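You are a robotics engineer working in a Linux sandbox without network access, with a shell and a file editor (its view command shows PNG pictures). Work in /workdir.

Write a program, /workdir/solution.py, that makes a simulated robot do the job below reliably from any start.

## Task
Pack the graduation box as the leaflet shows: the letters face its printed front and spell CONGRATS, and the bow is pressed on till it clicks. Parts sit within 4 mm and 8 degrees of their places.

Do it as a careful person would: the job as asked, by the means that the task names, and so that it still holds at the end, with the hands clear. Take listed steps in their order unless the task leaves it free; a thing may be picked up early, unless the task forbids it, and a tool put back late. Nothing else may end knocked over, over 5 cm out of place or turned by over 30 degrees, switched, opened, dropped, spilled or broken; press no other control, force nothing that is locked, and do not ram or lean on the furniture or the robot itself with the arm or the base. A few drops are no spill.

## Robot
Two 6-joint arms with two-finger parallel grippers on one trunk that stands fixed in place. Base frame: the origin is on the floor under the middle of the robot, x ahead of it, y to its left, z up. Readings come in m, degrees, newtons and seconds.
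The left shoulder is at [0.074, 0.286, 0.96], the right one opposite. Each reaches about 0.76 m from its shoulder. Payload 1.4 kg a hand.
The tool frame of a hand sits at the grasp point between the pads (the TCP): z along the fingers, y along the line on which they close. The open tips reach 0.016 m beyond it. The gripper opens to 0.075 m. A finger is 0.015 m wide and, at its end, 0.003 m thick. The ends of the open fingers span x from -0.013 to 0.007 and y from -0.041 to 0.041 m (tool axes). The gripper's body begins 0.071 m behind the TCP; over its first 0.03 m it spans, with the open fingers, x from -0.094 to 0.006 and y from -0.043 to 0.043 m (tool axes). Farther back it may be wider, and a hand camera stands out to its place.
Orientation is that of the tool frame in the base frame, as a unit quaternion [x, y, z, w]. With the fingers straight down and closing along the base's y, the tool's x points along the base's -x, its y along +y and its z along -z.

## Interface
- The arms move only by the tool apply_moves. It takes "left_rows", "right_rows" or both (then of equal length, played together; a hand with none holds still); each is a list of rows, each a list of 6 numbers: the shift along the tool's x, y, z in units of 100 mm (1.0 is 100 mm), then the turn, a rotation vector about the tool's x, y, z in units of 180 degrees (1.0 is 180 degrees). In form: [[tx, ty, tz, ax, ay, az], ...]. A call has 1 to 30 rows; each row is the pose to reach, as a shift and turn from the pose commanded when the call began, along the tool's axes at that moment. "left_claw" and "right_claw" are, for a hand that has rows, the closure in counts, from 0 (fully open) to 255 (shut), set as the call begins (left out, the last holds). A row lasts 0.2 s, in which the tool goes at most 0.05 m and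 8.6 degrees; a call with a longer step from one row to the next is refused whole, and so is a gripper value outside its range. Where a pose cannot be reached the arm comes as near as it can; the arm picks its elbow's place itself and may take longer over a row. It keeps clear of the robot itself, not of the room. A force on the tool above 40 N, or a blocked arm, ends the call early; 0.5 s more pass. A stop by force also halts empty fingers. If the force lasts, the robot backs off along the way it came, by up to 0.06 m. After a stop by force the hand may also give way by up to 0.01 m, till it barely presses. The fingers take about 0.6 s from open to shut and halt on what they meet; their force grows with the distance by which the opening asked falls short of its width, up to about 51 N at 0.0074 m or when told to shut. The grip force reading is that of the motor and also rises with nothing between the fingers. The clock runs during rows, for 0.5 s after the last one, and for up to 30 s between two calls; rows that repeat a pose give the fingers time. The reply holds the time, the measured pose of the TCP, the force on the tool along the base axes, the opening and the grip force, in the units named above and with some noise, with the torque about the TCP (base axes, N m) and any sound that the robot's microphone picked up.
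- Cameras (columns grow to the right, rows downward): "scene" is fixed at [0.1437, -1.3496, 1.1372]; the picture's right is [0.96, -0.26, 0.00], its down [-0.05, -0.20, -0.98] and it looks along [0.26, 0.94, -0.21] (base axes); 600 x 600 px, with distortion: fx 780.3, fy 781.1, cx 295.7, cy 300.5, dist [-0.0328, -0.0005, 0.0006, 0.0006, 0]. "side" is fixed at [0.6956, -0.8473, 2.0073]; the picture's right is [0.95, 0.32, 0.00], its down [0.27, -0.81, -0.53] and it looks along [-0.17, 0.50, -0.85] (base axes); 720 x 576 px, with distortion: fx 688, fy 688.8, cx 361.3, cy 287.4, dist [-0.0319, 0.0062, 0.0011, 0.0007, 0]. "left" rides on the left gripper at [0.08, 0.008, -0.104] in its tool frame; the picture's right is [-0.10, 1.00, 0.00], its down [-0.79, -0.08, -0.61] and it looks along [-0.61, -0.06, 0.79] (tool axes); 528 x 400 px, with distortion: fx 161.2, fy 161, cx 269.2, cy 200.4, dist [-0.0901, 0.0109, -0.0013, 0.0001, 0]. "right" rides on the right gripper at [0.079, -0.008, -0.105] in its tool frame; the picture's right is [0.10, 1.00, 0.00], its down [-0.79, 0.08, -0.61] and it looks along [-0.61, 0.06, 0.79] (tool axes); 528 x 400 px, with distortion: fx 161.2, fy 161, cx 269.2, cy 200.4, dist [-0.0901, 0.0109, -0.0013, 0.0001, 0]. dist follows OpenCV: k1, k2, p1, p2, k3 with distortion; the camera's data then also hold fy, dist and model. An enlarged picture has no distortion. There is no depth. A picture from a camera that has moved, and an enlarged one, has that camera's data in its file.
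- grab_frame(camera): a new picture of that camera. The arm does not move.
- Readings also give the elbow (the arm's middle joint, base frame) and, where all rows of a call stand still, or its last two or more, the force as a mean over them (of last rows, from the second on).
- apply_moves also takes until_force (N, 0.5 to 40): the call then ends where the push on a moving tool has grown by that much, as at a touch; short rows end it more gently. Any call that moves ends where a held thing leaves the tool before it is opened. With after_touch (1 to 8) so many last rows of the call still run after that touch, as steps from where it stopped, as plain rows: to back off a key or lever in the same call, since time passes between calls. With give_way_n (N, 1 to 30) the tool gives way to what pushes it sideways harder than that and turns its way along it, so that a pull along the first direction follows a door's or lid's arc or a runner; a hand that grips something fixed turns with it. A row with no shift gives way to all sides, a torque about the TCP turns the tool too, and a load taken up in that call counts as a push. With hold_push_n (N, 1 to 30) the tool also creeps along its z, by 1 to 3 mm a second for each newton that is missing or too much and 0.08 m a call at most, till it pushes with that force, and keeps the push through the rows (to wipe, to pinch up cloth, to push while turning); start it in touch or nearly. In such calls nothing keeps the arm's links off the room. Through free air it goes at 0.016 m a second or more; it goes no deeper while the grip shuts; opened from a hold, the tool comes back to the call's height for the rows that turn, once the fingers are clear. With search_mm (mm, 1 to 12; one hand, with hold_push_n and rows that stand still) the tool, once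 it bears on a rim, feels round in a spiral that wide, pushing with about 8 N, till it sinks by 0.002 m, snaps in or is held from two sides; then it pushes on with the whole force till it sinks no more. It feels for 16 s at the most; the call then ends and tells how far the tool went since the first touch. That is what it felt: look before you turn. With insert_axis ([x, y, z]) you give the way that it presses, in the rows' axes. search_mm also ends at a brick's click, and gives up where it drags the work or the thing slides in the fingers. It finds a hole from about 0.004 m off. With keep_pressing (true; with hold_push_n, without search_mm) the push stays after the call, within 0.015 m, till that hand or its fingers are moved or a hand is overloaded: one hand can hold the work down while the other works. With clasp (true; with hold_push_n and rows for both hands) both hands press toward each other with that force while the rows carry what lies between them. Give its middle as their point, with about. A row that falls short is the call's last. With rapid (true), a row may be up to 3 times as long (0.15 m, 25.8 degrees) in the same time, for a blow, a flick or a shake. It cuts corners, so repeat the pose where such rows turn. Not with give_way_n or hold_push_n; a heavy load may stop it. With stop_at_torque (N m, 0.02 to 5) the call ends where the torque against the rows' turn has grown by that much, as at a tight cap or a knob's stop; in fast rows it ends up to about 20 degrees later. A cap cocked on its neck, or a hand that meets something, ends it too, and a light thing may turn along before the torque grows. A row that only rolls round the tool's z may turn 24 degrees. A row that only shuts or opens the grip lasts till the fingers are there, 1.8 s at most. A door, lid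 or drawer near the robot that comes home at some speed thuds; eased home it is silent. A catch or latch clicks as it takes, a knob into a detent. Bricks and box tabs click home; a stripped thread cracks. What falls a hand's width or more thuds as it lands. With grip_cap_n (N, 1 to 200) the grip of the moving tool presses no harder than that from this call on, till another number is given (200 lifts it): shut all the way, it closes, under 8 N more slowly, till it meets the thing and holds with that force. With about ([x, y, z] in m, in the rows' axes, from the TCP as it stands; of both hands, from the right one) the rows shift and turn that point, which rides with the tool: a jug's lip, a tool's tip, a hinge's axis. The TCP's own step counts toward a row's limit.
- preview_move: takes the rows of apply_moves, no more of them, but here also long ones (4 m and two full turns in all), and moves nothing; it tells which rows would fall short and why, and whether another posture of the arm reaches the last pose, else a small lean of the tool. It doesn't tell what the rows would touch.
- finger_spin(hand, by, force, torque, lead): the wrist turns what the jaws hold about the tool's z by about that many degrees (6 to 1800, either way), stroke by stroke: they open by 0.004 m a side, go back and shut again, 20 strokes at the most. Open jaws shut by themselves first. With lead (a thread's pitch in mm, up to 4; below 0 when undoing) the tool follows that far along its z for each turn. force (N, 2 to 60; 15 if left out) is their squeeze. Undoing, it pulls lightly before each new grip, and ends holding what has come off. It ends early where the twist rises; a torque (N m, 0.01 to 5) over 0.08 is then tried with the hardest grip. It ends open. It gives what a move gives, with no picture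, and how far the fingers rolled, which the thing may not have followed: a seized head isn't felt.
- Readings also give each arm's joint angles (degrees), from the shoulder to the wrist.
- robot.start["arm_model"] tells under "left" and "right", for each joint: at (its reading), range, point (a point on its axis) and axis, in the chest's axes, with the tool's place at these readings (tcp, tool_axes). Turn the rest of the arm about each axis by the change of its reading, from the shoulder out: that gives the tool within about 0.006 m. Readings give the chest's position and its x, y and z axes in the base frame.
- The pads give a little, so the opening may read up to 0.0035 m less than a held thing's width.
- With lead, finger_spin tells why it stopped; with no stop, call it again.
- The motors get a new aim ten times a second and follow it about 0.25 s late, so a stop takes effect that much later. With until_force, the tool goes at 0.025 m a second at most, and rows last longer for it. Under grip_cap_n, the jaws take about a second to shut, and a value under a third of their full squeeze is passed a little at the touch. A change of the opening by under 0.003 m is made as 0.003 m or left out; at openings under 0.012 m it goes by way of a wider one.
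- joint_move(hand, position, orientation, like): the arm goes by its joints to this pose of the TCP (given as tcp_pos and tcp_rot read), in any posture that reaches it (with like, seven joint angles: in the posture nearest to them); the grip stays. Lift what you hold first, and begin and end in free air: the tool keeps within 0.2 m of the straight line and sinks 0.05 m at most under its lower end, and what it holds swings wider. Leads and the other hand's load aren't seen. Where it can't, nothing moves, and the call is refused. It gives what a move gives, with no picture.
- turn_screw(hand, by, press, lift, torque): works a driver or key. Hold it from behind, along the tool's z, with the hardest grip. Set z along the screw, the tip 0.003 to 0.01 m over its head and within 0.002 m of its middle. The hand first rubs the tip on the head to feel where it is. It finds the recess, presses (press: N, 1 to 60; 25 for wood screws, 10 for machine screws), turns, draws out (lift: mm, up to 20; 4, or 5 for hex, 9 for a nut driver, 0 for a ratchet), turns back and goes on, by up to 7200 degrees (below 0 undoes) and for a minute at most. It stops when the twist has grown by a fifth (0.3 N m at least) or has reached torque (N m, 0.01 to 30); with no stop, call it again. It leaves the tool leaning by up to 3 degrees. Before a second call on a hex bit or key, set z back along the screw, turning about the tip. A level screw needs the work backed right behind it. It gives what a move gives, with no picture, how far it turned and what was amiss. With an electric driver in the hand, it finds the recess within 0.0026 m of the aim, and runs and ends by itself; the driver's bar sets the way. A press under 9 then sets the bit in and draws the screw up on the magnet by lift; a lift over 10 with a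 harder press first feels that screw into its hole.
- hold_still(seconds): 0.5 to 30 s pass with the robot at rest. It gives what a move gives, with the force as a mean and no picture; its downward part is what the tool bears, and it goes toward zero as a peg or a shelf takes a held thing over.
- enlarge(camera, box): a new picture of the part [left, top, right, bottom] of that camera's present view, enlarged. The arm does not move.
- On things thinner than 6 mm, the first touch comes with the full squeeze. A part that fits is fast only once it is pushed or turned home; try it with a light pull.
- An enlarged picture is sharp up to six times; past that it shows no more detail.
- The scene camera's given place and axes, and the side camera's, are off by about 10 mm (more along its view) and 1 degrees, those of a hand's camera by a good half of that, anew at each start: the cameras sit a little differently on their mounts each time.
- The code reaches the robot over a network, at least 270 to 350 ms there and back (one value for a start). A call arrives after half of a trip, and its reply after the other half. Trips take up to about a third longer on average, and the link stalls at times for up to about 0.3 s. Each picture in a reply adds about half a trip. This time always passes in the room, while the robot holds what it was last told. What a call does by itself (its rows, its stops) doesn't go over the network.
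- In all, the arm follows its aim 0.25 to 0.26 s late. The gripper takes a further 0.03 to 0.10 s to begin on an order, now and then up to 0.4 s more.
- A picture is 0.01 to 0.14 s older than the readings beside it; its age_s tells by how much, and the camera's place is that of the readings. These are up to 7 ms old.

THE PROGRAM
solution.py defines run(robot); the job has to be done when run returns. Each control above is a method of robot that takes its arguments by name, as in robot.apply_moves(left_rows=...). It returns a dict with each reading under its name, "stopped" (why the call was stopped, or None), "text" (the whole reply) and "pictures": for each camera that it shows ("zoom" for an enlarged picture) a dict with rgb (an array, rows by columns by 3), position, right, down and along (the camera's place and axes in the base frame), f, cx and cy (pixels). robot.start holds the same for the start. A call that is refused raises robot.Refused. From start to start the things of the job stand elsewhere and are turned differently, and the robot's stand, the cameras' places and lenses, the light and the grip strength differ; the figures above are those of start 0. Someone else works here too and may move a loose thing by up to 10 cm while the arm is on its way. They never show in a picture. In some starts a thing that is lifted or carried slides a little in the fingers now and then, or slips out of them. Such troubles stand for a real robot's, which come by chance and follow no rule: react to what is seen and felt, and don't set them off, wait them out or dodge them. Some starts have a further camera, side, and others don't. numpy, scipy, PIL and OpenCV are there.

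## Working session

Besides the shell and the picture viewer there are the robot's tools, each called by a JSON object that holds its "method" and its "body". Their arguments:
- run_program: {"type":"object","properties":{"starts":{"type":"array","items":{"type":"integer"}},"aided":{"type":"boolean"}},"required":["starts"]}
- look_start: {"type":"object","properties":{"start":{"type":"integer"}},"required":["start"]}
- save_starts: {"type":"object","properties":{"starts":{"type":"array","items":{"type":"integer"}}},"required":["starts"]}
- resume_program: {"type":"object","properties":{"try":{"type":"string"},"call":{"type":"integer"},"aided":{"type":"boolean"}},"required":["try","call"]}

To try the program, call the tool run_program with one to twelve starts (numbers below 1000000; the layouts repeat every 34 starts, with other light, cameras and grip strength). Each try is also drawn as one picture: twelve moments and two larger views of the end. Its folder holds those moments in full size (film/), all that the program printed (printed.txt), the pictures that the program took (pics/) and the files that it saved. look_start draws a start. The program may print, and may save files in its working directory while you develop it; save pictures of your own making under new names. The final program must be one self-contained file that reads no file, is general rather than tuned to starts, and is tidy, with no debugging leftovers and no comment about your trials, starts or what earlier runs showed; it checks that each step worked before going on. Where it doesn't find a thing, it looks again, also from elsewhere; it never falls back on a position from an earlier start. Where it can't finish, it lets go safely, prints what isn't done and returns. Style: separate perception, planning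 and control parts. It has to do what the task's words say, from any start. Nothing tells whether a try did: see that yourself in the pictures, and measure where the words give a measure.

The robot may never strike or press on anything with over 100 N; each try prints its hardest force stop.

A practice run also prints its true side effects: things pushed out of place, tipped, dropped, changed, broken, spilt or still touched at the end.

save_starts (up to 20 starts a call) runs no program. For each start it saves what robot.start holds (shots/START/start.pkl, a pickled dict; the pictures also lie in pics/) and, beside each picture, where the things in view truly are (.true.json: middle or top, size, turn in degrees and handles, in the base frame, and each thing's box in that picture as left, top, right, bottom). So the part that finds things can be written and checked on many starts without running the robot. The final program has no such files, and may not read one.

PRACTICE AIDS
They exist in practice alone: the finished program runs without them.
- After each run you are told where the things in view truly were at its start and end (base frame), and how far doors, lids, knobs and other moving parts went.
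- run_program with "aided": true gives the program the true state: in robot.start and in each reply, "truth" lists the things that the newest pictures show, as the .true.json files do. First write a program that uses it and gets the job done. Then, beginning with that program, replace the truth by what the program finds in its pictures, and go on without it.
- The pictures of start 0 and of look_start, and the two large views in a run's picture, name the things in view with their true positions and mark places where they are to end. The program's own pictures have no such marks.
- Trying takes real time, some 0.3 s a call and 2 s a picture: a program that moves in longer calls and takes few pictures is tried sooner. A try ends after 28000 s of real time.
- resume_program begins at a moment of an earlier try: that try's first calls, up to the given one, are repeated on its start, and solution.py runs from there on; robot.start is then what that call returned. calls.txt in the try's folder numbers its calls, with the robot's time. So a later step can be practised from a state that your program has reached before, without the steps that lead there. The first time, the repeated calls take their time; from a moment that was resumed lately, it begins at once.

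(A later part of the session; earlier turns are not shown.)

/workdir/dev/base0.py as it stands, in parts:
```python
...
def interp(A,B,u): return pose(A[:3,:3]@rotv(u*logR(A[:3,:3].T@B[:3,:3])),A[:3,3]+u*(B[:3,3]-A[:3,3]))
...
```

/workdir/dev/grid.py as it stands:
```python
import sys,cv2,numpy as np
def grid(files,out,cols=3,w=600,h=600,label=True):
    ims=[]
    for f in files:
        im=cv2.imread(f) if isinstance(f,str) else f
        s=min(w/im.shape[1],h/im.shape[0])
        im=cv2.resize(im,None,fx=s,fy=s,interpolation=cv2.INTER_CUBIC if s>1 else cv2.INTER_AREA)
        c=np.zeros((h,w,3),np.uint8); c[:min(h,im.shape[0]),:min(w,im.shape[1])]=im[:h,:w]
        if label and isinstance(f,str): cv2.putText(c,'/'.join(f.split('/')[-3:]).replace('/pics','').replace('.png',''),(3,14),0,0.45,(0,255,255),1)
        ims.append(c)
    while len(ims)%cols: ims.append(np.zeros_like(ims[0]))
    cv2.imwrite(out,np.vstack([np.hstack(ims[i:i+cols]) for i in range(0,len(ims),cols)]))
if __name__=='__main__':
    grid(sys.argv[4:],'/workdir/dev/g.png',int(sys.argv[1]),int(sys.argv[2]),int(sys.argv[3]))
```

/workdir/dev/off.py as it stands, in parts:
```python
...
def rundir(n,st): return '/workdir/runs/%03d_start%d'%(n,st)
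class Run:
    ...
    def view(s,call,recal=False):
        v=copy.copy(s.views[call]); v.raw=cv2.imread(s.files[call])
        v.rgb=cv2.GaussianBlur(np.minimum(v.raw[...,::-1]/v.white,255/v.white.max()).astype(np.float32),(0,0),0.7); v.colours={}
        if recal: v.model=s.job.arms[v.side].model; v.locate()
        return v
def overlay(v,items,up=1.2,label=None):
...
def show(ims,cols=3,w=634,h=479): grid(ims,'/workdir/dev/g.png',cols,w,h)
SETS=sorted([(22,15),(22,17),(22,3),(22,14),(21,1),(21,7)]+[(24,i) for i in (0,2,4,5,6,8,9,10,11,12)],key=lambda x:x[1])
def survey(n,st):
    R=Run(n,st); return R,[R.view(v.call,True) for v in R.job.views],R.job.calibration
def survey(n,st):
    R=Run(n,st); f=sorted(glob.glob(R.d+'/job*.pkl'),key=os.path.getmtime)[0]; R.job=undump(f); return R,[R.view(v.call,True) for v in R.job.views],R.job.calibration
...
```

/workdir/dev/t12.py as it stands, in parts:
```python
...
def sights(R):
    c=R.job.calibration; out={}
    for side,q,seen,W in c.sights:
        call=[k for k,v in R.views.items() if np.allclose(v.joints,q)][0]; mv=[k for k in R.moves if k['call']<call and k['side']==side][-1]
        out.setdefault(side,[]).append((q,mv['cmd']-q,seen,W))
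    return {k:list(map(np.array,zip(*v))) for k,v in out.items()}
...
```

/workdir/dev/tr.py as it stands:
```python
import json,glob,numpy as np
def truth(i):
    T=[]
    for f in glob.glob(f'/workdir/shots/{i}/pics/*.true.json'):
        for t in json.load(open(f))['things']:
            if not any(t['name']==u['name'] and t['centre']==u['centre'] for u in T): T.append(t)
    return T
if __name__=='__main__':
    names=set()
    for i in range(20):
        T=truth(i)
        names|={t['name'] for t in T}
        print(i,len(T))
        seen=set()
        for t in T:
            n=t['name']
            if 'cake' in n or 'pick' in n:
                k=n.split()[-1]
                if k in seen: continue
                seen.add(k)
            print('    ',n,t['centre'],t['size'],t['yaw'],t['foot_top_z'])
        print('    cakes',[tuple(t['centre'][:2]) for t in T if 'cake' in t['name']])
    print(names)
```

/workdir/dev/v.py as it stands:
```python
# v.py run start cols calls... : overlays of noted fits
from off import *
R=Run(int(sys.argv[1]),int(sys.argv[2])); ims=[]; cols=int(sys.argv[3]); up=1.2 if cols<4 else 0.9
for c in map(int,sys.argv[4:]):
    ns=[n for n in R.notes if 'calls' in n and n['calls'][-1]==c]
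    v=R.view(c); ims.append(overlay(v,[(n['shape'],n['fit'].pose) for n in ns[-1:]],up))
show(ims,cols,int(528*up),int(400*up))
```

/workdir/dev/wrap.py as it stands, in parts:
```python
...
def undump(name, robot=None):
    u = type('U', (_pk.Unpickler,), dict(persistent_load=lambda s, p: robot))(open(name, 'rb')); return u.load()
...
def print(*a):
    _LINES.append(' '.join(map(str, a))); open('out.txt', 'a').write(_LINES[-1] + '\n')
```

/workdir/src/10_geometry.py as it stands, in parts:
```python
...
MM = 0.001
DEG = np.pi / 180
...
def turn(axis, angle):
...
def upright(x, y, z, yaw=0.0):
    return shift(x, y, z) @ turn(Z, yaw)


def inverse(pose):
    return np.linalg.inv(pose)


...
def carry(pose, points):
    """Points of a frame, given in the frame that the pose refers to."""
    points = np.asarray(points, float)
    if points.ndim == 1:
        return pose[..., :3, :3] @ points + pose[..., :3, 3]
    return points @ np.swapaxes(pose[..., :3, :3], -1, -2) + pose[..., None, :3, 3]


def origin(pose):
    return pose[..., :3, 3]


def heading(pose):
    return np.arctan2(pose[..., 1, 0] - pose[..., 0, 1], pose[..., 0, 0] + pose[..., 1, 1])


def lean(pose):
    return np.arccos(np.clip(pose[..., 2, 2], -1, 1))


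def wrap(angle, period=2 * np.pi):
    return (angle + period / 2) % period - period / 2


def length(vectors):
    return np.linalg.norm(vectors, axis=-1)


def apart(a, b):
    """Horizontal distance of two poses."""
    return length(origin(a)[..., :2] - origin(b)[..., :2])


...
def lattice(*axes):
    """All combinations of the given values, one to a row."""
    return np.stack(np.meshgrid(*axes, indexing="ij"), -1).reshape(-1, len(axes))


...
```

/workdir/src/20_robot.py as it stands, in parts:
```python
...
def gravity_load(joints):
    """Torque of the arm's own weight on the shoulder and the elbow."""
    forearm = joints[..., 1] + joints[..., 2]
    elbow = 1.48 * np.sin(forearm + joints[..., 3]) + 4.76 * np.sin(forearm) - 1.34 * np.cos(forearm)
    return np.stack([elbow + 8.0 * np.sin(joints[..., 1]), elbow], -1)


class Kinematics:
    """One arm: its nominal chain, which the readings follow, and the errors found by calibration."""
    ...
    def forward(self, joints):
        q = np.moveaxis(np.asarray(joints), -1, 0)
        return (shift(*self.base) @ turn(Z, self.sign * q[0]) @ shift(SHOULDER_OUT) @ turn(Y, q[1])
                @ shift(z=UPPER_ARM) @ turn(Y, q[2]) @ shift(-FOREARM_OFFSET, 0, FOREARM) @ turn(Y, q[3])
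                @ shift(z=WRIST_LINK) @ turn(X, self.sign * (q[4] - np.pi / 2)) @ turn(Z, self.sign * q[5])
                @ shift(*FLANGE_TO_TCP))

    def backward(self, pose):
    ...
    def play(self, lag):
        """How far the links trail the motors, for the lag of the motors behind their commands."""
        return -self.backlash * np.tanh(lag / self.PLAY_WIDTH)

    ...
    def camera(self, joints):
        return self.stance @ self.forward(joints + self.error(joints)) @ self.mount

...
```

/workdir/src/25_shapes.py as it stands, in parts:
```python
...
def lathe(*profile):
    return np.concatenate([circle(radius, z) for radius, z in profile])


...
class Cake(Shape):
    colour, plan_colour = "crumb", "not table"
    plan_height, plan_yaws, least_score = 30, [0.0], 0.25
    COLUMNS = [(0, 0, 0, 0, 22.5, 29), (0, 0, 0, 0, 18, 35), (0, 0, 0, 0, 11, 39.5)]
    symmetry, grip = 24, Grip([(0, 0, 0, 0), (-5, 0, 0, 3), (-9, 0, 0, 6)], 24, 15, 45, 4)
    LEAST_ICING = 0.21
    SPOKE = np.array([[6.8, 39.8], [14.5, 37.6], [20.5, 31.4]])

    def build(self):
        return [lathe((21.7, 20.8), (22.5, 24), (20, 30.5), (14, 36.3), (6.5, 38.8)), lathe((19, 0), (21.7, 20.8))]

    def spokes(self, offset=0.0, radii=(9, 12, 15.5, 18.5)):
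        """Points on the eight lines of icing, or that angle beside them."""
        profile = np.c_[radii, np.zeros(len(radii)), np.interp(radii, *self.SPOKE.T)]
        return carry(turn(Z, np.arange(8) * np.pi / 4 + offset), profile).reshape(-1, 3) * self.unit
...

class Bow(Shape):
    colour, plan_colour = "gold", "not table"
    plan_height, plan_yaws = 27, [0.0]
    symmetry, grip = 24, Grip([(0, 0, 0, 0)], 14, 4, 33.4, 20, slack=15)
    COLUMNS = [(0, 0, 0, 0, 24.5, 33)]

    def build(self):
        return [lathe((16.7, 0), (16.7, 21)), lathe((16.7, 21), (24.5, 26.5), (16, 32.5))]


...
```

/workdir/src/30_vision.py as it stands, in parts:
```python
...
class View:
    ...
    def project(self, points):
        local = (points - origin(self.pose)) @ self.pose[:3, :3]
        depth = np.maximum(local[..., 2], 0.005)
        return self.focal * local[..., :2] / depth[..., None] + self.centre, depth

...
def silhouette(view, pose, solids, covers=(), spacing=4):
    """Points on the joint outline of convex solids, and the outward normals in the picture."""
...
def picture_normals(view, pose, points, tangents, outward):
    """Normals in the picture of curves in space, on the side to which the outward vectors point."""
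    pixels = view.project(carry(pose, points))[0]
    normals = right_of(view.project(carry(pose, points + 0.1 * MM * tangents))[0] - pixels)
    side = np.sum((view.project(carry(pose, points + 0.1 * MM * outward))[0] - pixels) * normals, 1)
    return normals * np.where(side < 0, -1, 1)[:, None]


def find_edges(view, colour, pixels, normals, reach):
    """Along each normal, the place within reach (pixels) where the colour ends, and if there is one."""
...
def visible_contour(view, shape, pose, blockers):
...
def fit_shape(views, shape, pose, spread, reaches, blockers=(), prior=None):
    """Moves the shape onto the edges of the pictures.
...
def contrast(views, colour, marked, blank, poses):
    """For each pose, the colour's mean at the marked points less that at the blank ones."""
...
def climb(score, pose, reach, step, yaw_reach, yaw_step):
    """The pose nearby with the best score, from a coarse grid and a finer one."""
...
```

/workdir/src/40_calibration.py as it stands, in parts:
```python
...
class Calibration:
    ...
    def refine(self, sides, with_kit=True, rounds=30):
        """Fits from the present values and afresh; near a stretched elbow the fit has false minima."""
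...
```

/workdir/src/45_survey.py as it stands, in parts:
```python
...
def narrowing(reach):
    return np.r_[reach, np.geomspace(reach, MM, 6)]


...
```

View /workdir/dev/g.png

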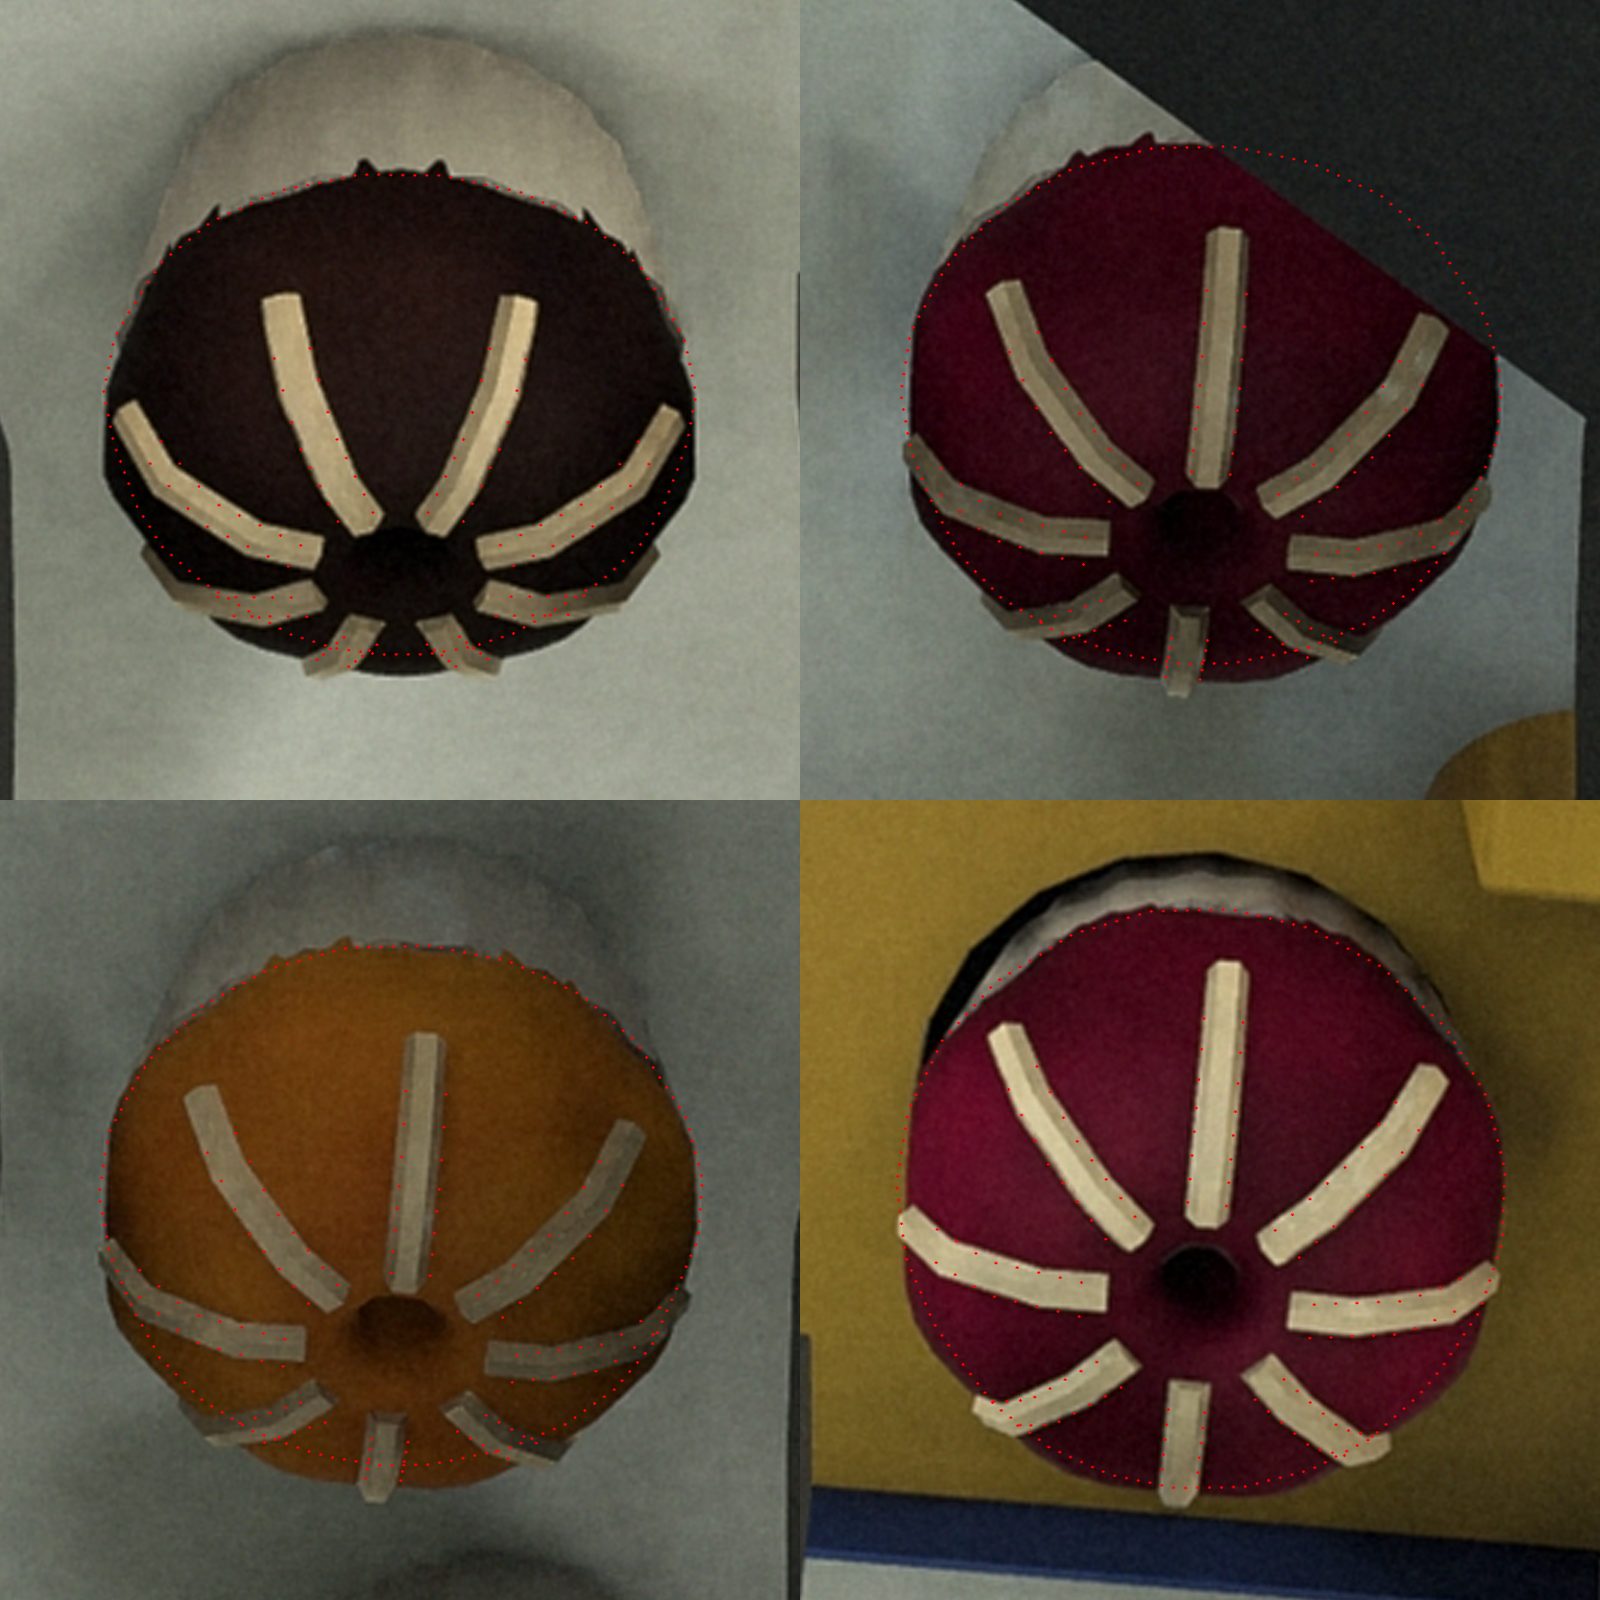

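```bash
cd /workdir; python3 - <<'E'
p='src/25_shapes.py'; s=open(p).read()
a=s.index('    SPOKE = np.array'); b=s.index('class Bow')
s=s[:a]+'''    DOME = np.array([[21.7, 20.8], [22.3, 24], [21.3, 30.5], [16, 36.3], [9, 39]])
    SPOKE, SPOKE_RADIUS = np.array([[6.8, 39.3], [11.2, 38.7], [16, 36.3], [20.5, 31.4]]), 1.35

    def build(self):
        return [lathe(*self.DOME), lathe((19, 0), self.DOME[0])]

    def spokes(self, offset=0.0, radii=(9, 12, 15.5, 18.5)):
        """Points on the eight lines of icing, or that angle beside them."""
        profile = np.c_[radii, np.zeros(len(radii)), np.interp(radii, *self.SPOKE.T)]
        return carry(turn(Z, np.arange(8) * np.pi / 4 + offset), profile).reshape(-1, 3) * self.unit

    def icing(self, views, poses):
        return contrast(views, "blue", self.spokes(), self.spokes(np.pi / 8), poses)

    def settle(self, views, pose, reach=12 * MM):
        return climb(lambda poses: self.icing(views, poses), pose, reach, 1.5 * MM, 22.5 * DEG, 7.5 * DEG)

    def contour(self, view, pose):
        radii = np.linspace(*self.SPOKE[[0, -1], 0], 8)
        points = self.spokes(radii=radii)
        along = unit_length(self.spokes(radii=radii + 0.1 * np.sign(radii.mean() - radii)) - points)
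        rays = unit_length(carry(inverse(pose), origin(view.pose)) - points)
        facing = np.sum(unit_length(points - [0, 0, 12 * self.unit]) * rays, 1) > 0.45
        across, is_end = unit_length(np.cross(along, rays)), np.resize(np.isin(radii, radii[[0, -1]]), len(points))
        edges = [(*silhouette(view, pose, self.solids[:1]), self.colour)]
        for side in (1, -1):
            rim = points + side * self.SPOKE_RADIUS * self.unit * across * np.where(is_end, 0.3, 1)[:, None]
            normals = np.where(is_end[:, None], picture_normals(view, pose, rim, across, along),
                               picture_normals(view, pose, rim, along, -side * across))
            edges.append((rim[facing], normals[facing], self.colour))
        return edges


'''+s[b:]
open(p,'w').write(s)
p='src/10_geometry.py'; s=open(p).read()
s=s.replace('''def apart(''','''def unit_length(vectors):
    return vectors / length(vectors)[..., None]


def apart(''')
open(p,'w').write(s)
E
cd dev; cat > t44.py <<'E'
from off import *
R=Run(29,12); D=[]
for n in R.notes:
    if n['kind']=='locate' and 'cake' in n['name'] and n['calls'][-1] not in (135,171):
        p=n['fit'].pose; z=n['truth']['foot_top_z'][0]-0.0004
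        D.append([R.view(n['calls'][-1]),upright(p[0,3],p[1,3],z,heading(p)),z]); sc=n['shape'].unit/MM
print(len(D),sc)
x=np.r_[Cake.DOME.ravel(),Cake.SPOKE.ravel(),Cake.SPOKE_RADIUS]; x0=x.copy()
def make(x):
    Cake.DOME=x[:10].reshape(-1,2); Cake.SPOKE=x[10:18].reshape(-1,2); Cake.SPOKE_RADIUS=x[18]; return Cake(sc)
def cost(x,refit=False):
    sh=make(x); c=0; N=0
    for d in D:
        v=d[0]; pr=d[1].copy(); pr[2,3]=d[2]
        f=fit_shape([v],sh,d[1],[3*MM,3*MM,0.3*MM,0.01*DEG,0.01*DEG,5*DEG],[1.5*MM]*(3 if refit else 1),(),pr)
        if refit: d[1]=f.pose; 
        for p,nr,col in visible_contour(v,sh,f.pose,()):
            px,dep=v.project(carry(f.pose,p)); e,ok=find_edges(v,col,px,nr,max(2.5,2*MM*v.focal/dep.mean()))
            m=np.where(ok,np.sum((e-px)*nr,1)*dep/v.focal/MM,2); c+=np.sum(np.log1p((m/0.3)**2)); N+=len(m)
    return c/N+1e-3*np.sum((x-x0)**2)
best=cost(x,True); print(best); t=time.time()
for step in (0.8,0.5,0.5,0.3,0.3,0.15,0.15):
    for i in range(len(x)):
        for sg in (1,-1):
            y=x.copy(); y[i]+=sg*step*(0.3 if i==18 else 1); c=cost(y)
            if c<best: best,x=c,y; break
    best=cost(x,True); print('%.3f'%best,np.round(x,1),'%.0fs'%(time.time()-t))
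sh=make(x)
for v,p,z in D:
    f=fit_shape([v],sh,p,[3*MM]*3+[5*DEG]*3,narrowing(3*MM)); print(v.call,'%.2f'%f.support,np.round((origin(f.pose)-np.r_[p[:2,3],z])/MM,1),'%.1f'%(lean(f.pose)/DEG))
E
python3 t44.py
```

```text
16 0.9909837754193648
1.4290175056322876
1.191 [21.7 20.  22.3 24.8 22.1 29.7 16.8 37.1  9.  39.   6.  39.3 11.2 38.7 16.8 36.3 21.3 30.6  1.4] 2s
1.178 [21.7 20.5 22.3 24.3 22.1 29.7 16.8 37.1  9.  39.   6.  39.3 11.7 38.7 17.3 36.3 21.3 30.6  1.4] 4s
1.176 [21.7 20.5 22.3 24.3 22.1 29.7 16.8 37.1  9.  39.   6.  39.8 12.2 38.7 17.3 36.3 21.3 30.6  1.4] 7s
1.155 [21.7 20.5 22.3 24.  22.1 29.7 17.1 37.1  9.  39.   6.3 39.8 12.2 38.7 17.3 36.3 21.3 30.6  1.4] 9s
1.158 [21.7 20.5 22.3 24.  22.1 29.7 17.1 37.1  9.  39.   6.3 39.8 12.2 38.7 17.3 36.3 21.3 30.6  1.4] 12s
1.146 [21.7 20.5 22.4 24.  22.1 29.6 17.1 36.9  9.  39.   6.1 39.9 12.2 38.7 17.3 36.3 21.3 30.7  1.4] 14s
1.141 [21.7 20.5 22.4 23.8 22.1 29.6 17.1 36.9  9.  39.   6.1 39.8 12.2 38.7 17.3 36.3 21.4 30.9  1.4] 16s
113 0.90 [0.1 0.1 1.2] 0.8
115 0.88 [ 0.6  0.2 -0.6] 0.5
119 0.86 [ 0.4  0.2 -1.2] 0.5
140 0.88 [-0.2 -0.6  2.6] 0.4
142 0.87 [-0.4 -0.2  1.4] 0.6
146 0.86 [-0.5 -0.1  0.9] 0.8
162 0.60 [-0.   0.2 -0.8] 0.4
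165 0.90 [-0.4 -0.   1.3] 0.4
167 0.89 [-0.3  0.1  0.6] 0.5
187 0.60 [ 0.1 -0.1 -0.3] 0.2
202 0.67 [ 0.4  0.1 -0.7] 0.1
206 0.65 [ 0.7 -0.  -1.1] 0.1
227 0.62 [ 0.3  0.2 -0.5] 0.4
231 0.55 [ 0.4 -0.  -1.2] 0.1
252 0.58 [ 0.3  0.1 -0.4] 0.3
256 0.53 [ 0.3  0.1 -1.2] 0.3
```

```bash
cd /workdir; python3 - <<'E'
p='src/25_shapes.py'; s=open(p).read()
s=s.replace("[[21.7, 20.8], [22.3, 24], [21.3, 30.5], [16, 36.3], [9, 39]]","[[21.7, 20.5], [22.4, 23.8], [22.1, 29.6], [17.1, 36.9], [9, 39]]")
s=s.replace("[[6.8, 39.3], [11.2, 38.7], [16, 36.3], [20.5, 31.4]]), 1.35","[[6.1, 39.8], [12.2, 38.7], [17.3, 36.3], [21.4, 30.8]]), 1.4")
s=s.replace("plan_height, plan_yaws, least_score = 30, [0.0], 0.25","plan_height, plan_yaws, least_score, least_support = 30, [0.0], 0.25, 0.35")
s=s.replace("[(0, 0, 0, 0, 22.5, 29), (0, 0, 0, 0, 18, 35), (0, 0, 0, 0, 11, 39.5)]","[(0, 0, 0, 0, 22.5, 31), (0, 0, 0, 0, 18, 37), (0, 0, 0, 0, 11, 40)]")
open(p,'w').write(s)
E
cd dev; cat > t45.py <<'E'
from off import *
R,views,c=survey(29,12); ims=[]
for k in (77,81,83,165,167,171,174,282,284):
    v=R.view(k,True)
    L=lambda x,z:(lattice([x],np.arange(-0.5,0.5,0.004),[z]),np.eye(4))
    ims.append(overlay(v,[L(0.16,0.86)+((0,0,255),),L(0.16,0.88)+((0,255,0),),L(0.14,0.86)+((255,0,0),)]))
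show(ims)
E
python3 t45.py
```

```text
(no output)
```

View /workdir/dev/g.png

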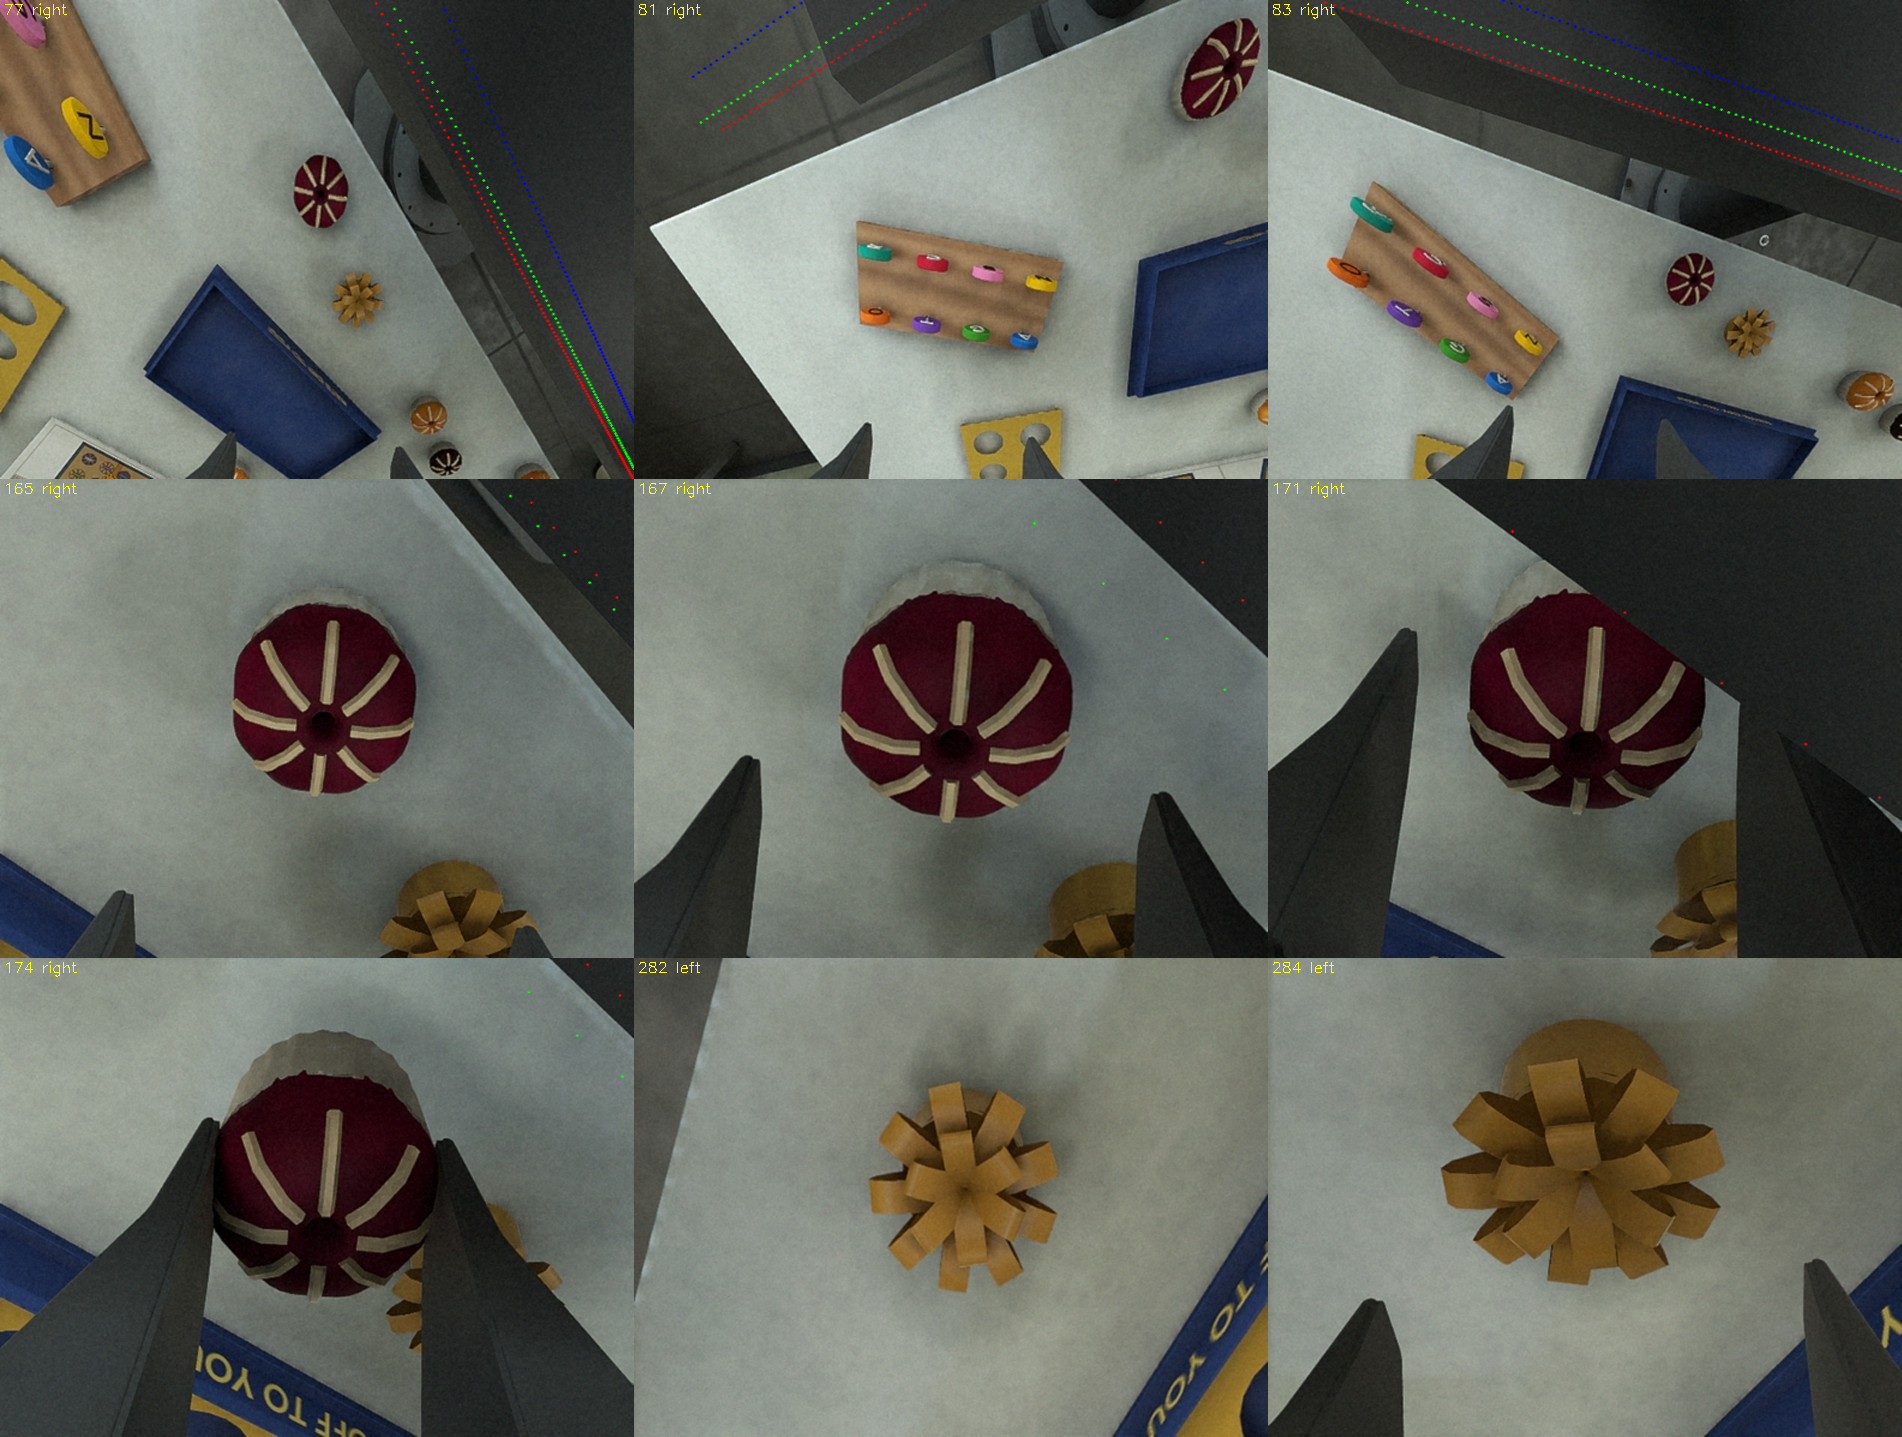

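```bash
cd /workdir/dev; cat > t46.py <<'E'
from off import *
def variant(kind,lim):
    def error(self,joints):
        small, pose = 1e-4, self.forward(joints)
        pose[..., :3, :3] = Rotation.from_rotvec(small * self.drift[3:]).as_matrix() @ pose[..., :3, :3]
        pose[..., :3, 3] += small * self.drift[:3]
        d = wrap(self.backward(pose) - joints) / small
        k=np.maximum(1, np.abs(d).max(-1, keepdims=True) / lim)
        if kind=='A': d=d/k
        if kind=='B': d[...,1:4]/=k
        if kind=='C': d=np.clip(d,-lim,lim)
        e=self.offsets+d; e[..., 1:3] += self.flex * gravity_load(joints); return e
    Kinematics.error=error
R,views,c=survey(29,12)
for kind,lim in (('A',.15),('B',.15),('C',.15),('A',.2),('A',.3),('A',9)):
    variant(kind,lim); c2=copy.deepcopy(c); c2.refine(['left','right'])
    out=[]
    for n in R.notes:
        if n['kind']=='locate' and n['name']=='box' and n['fit'].points>30:
            v=R.views[n['calls'][-1]]; m=c2.models[v.side]; b=m.camera(v.joints+m.play(v.lag))@inverse(v.pose)@n['fit'].pose
            out.append('%d %s'%(v.call,np.round(np.r_[(origin(b)-origin(c2.box))/MM,wrap(heading(b)-heading(c2.box),np.pi)/DEG,lean(b)/DEG],1)))
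    print(kind,lim,np.round(c2.models['left'].drift[:3]/MM),' '.join(out[:4]))
E
python3 t46.py
```

```text
A 0.15 [-5.  3.  1.] 125 [6.5 8.8 2.2 1.3 0.1] 129 [4.3 8.5 2.1 1.8 0.1] 152 [-4.4  0.1  0.5  0.6  0.3] 156 [-4.1 -0.   0.2  0.6  0.2]
B 0.15 [-5.  3.  1.] 125 [6.6 9.1 1.8 1.2 0.4] 129 [4.2 8.5 1.8 1.7 0.4] 152 [-4.4  0.1  0.5  0.6  0.3] 156 [-4.1 -0.   0.2  0.6  0.2]
C 0.15 [-6.  3.  0.] 125 [ 37.9 -15.6  44.    1.2   8.4] 129 [ 32.1 -12.7  42.6   1.7   8.4] 152 [-4.4  0.1  0.5  0.6  0.3] 156 [-4.1 -0.   0.2  0.6  0.2]
A 0.2 [-6.  3.  1.] 125 [ 5.1 10.   1.8  1.3  0.1] 129 [2.8 9.7 1.8 1.8 0.2] 152 [-4.3  0.1  0.5  0.6  0.3] 156 [-4.  -0.   0.2  0.6  0.2]
A 0.3 [-6.  3.  1.] 125 [ 1.4 13.   1.1  1.3  0.4] 129 [-1.4 12.7  1.5  1.8  0.4] 152 [-4.3  0.1  0.5  0.6  0.3] 156 [-4.  -0.   0.2  0.6  0.2]
A 9 [-6.  3.  1.] 125 [-0.5 14.5  0.7  1.3  0.5] 129 [-2.1 13.2  1.5  1.8  0.4] 152 [-4.3  0.1  0.5  0.6  0.3] 156 [-4.  -0.   0.2  0.6  0.2]
```

```bash
cd /workdir/dev; cat t25.py | head -40; cat > t47.py <<'E'
from off import *
np.set_printoptions(precision=1)
for n,st in SETS+[(25,12),(26,12),(27,12),(28,12),(29,12)]:
    d=rundir(n,st); J=undump(sorted(glob.glob(d+'/job*.pkl'),key=len)[0]); c=J.calibration
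    print(st,' | '.join('%s %s %s minJ3 %d'%(m.offsets/DEG,np.round(m.drift[:3]/MM),m.drift[3:]/DEG,min(x[0][2] for x in c.sights[s])/DEG) for s,m in c.models.items()))
E
python3 t47.py
```

```text
from off import *
T=0.738; M={s:Kinematics(s,[0,0,.96]) for s in ('left','right')}
tilts=np.arange(0,61,2)*DEG
def need(m,P,az,bend=45):
    poses=tool_pose(P,az,tilts)@shift(.003,0,-.008); q=m.backward(poses)
    ok=(np.minimum(q-JOINT_LOW,JOINT_HIGH-q).min(-1)>5*DEG)&(q[:,2]>bend*DEG)
    return tilts[ok][0]/DEG if ok.any() else 99
for yaw in (-110,-90,-75,-60):
    print('yaw',yaw,' pick-tilt/cake-tilt(left);  y=',np.arange(-.12,.1,.04).round(2))
    for x in (.42,.46,.5,.54,.58,.62):
        row=[]
        for y in np.arange(-.12,.1,.04):
            B=upright(x,y,T,yaw*DEG); S=carry(B,np.c_[np.array(SLOTS)*.97*MM,np.zeros(8)])
            a=max(need(M['right'],s+[0,0,.062],(yaw+90)*DEG) for s in S)
            b=max(need(M['left'],s+[0,0,.028],M['left'].azimuth(s)) for s in S)
            row.append('%2d/%2d'%(a,b))
        print('  x',x,'  '.join(row))
print('max tilt possible in the rack / near')
for r in (.2,.24,.28,.32,.36,.4):
    P=np.array([.06+r,-.3,T+.04]); poses=tool_pose(P,0,tilts); q=M['right'].backward(poses)
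    ok=(np.minimum(q-JOINT_LOW,JOINT_HIGH-q).min(-1)>4*DEG); q2=M['right'].backward(shift(z=.1)@poses); ok2=(np.minimum(q2-JOINT_LOW,JOINT_HIGH-q2).min(-1)>4*DEG)
    print(r,tilts[ok][[0,-1]]/DEG,tilts[ok2][[0,-1]]/DEG)
for st in range(20):
    t=truth(st); print(st,t[0]['centre'][:2],t[0]['yaw'],'rack',np.mean([k['centre'][:2] for k in t[10:]],0).round(2),'ins',t[1]['centre'][:2],t[1]['yaw'],'r %.2f'%np.hypot(t[1]['centre'][0]-.06,t[1]['centre'][1]+.3),'far cake %.2f'%max(min(np.hypot(k['centre'][0]-.06,k['centre'][1]-s) for s in (.3,-.3)) for k in t[2:10]))
0 [0.1 0.  0.2 2.3 0.4 0.9] [8. 2. 1.] [ 0.3 -0.4 -0.2] minJ3 33 | [-0.1  0.1  0.2  3.7 -0.4 -2.4] [14.  4.  0.] [-0.3 -0.6  0.4] minJ3 36
1 [ 0.3 -0.1  0.3  2.7  1.1 -5.6] [16. -6.  1.] [ 0.2 -0.1  0.3] minJ3 28 | [-0.4  0.2 -0.1 -2.  -0.9  1.9] [-7. -2.  5.] [ 0.2 -0.7 -0.1] minJ3 24
2 [ 0.3 -0.  -0.2  0.5  0.5  3.9] [ 1.  2. -1.] [ 0.1 -0.3 -0. ] minJ3 20 | [ 0.2  0.  -0.5  0.1  0.4  0.8] [-1. -0. -2.] [-0.1 -0.2  0.1] minJ3 32
3 [ 0.7 -0.  -0.2 -0.4  4.   1.5] [-7. -5.  4.] [ 0.1  0.1 -0.1] minJ3 20 | [0.2 0.2 0.3 1.8 1.8 1. ] [6. 5. 6.] [ 0.2 -0.4  0.1] minJ3 18
4 [-0.1  0.  -0.2  1.9 -0.1  0.5] [ 6. -1. -2.] [ 0.3 -0.5 -0.2] minJ3 35 | [-0.1 -0.1  0.3  1.2 -0.7 -1.5] [6. 0. 0.] [ 0.  -0.3 -0.2] minJ3 31
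5 [-0.  -0.   0.1 -0.  -2.2  1.1] [6. 8. 1.] [-0.  -0.4 -0.1] minJ3 34 | [ 0.1 -0.1 -0.   1.3  2.4  1.3] [3. 8. 0.] [-0.1 -0.3 -0. ] minJ3 31
6 [-0.  -0.1 -0.1  1.4 -0.6  1.9] [5. 0. 1.] [-0.1 -0.2  0. ] minJ3 25 | [-0.1  0.  -0.3  5.1 -0.9 -0.1] [20. -6. -2.] [-0.  -0.2 -0.4] minJ3 33
7 [-0.   0.1 -0.  -1.5  1.1  0.9] [-6. -3.  2.] [ 0.1 -0.3 -0. ] minJ3 33 | [-0.   0.   0.3 -1.4 -0.3 -0. ] [-2.  1.  2.] [-0.  -0.3  0.1] minJ3 23
8 [ 0.4 -0.  -0.2 -1.5  1.3  1. ] [-7. -2.  0.] [ 0.2 -0.5 -0.2] minJ3 29 | [ 0.3 -0.   0.1  0.4  2.   0.5] [2. 4. 1.] [ 0.  -0.6  0.1] minJ3 31
9 [ 0.1  0.1 -0.3  0.1  0.  -1.2] [-3. -3.  2.] [ 0.2 -0.4 -0.2] minJ3 35 | [ 0.   0.2  0.   2.7 -0.2 -0.3] [ 8. -1.  3.] [-0.  -1.   0.1] minJ3 19
10 [ 0.5 -0.   0.1  4.9  1.5 -0.6] [19. -2.  5.] [-0.2 -0.7  0.1] minJ3 20 | [-0.4  0.1 -0.2  5.  -0.3 -0.5] [16.  2.  5.] [ 0.  -0.9  0.2] minJ3 23
11 [ 0.1  0.2  0.5  3.6 -0.8 -4.3] [20.  1.  3.] [ 0.2 -0.5  0.6] minJ3 33 | [ 0.1  0.   0.   0.4  0.6 -0.4] [0. 4. 4.] [-0.2 -0.4  0.1] minJ3 28
12 [-0.7  0.1 -0.2 -1.7 -2.9  0.6] [-5.  4. -1.] [ 0.2 -0.6 -0.1] minJ3 32 | [-0.7  0.1 -0.   1.3 -1.9  1.9] [ 5. -2. -2.] [ 0.2 -0.6 -0.2] minJ3 60
14 [ 0.4  0.1 -0.3 -0.3  0.7  2.8] [-2.  4. -0.] [-0.  -0.5  0.1] minJ3 20 | [-0.1  0.1  0.2  1.4 -0.3  2.1] [ 8.  1. -1.] [-0.  -0.5  0.1] minJ3 31
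15 [-0.2  0.2  0.1 -1.8 -0.2 -0.2] [-8. -3.  7.] [ 0.2 -0.9  0. ] minJ3 24 | [ 0.2  0.3 -0.3 -6.5  2.3  0.5] [-30.   5.  15.] [ 0.2 -1.2  0.4] minJ3 21
17 [-0.2  0.1  0.2  2.7 -1.   3.1] [13.  2.  0.] [ 0.2 -0.5  0.1] minJ3 35 | [ 0.6  0.2  0.9  4.7  1.5 -2.8] [26. -0.  6.] [ 0.1 -1.3 -0.6] minJ3 21
12 [-0.7  0.2 -0.2 -1.7 -2.9  0.6] [-5.  4.  0.] [ 0.2 -0.6 -0.1] minJ3 33 | [-0.6  0.1 -0.   1.3 -1.9  1.9] [ 5. -2. -2.] [ 0.2 -0.5 -0.2] minJ3 60
12 [-0.7  0.1 -0.2 -1.7 -2.9  0.5] [-6.  3.  0.] [ 0.2 -0.6 -0.1] minJ3 33 | [-0.6  0.1 -0.   1.3 -1.9  2.1] [ 5. -3. -1.] [ 0.1 -0.6 -0.1] minJ3 60
12 [-0.7  0.1 -0.2 -1.7 -2.9  0.5] [-6.  3.  1.] [ 0.2 -0.6 -0.1] minJ3 32 | [-0.5  0.1 -0.   1.2 -1.9  2. ] [ 5. -4. -1.] [ 0.1 -0.5 -0.3] minJ3 60
12 [-0.6  0.1 -0.2 -1.7 -2.9  0.6] [-5.  5. -0.] [ 0.3 -0.6 -0.1] minJ3 33 | [-0.6  0.1  0.   1.3 -1.9  2.1] [ 5. -2. -1.] [ 0.2 -0.6 -0.2] minJ3 59
12 [-0.6  0.1 -0.2 -1.7 -2.9  0.6] [-5.  5. -1.] [ 0.3 -0.7 -0.1] minJ3 34 | [-0.6  0.1 -0.   1.3 -1.9  2.1] [ 5. -2. -3.] [ 0.1 -0.6 -0.2] minJ3 60
```

```bash
cd /workdir/dev; python3 v.py 29 12 4 192 196 199 205 206 209 212 231 234 237 256 262 98 102 105 108
```

```text
(no output)
```

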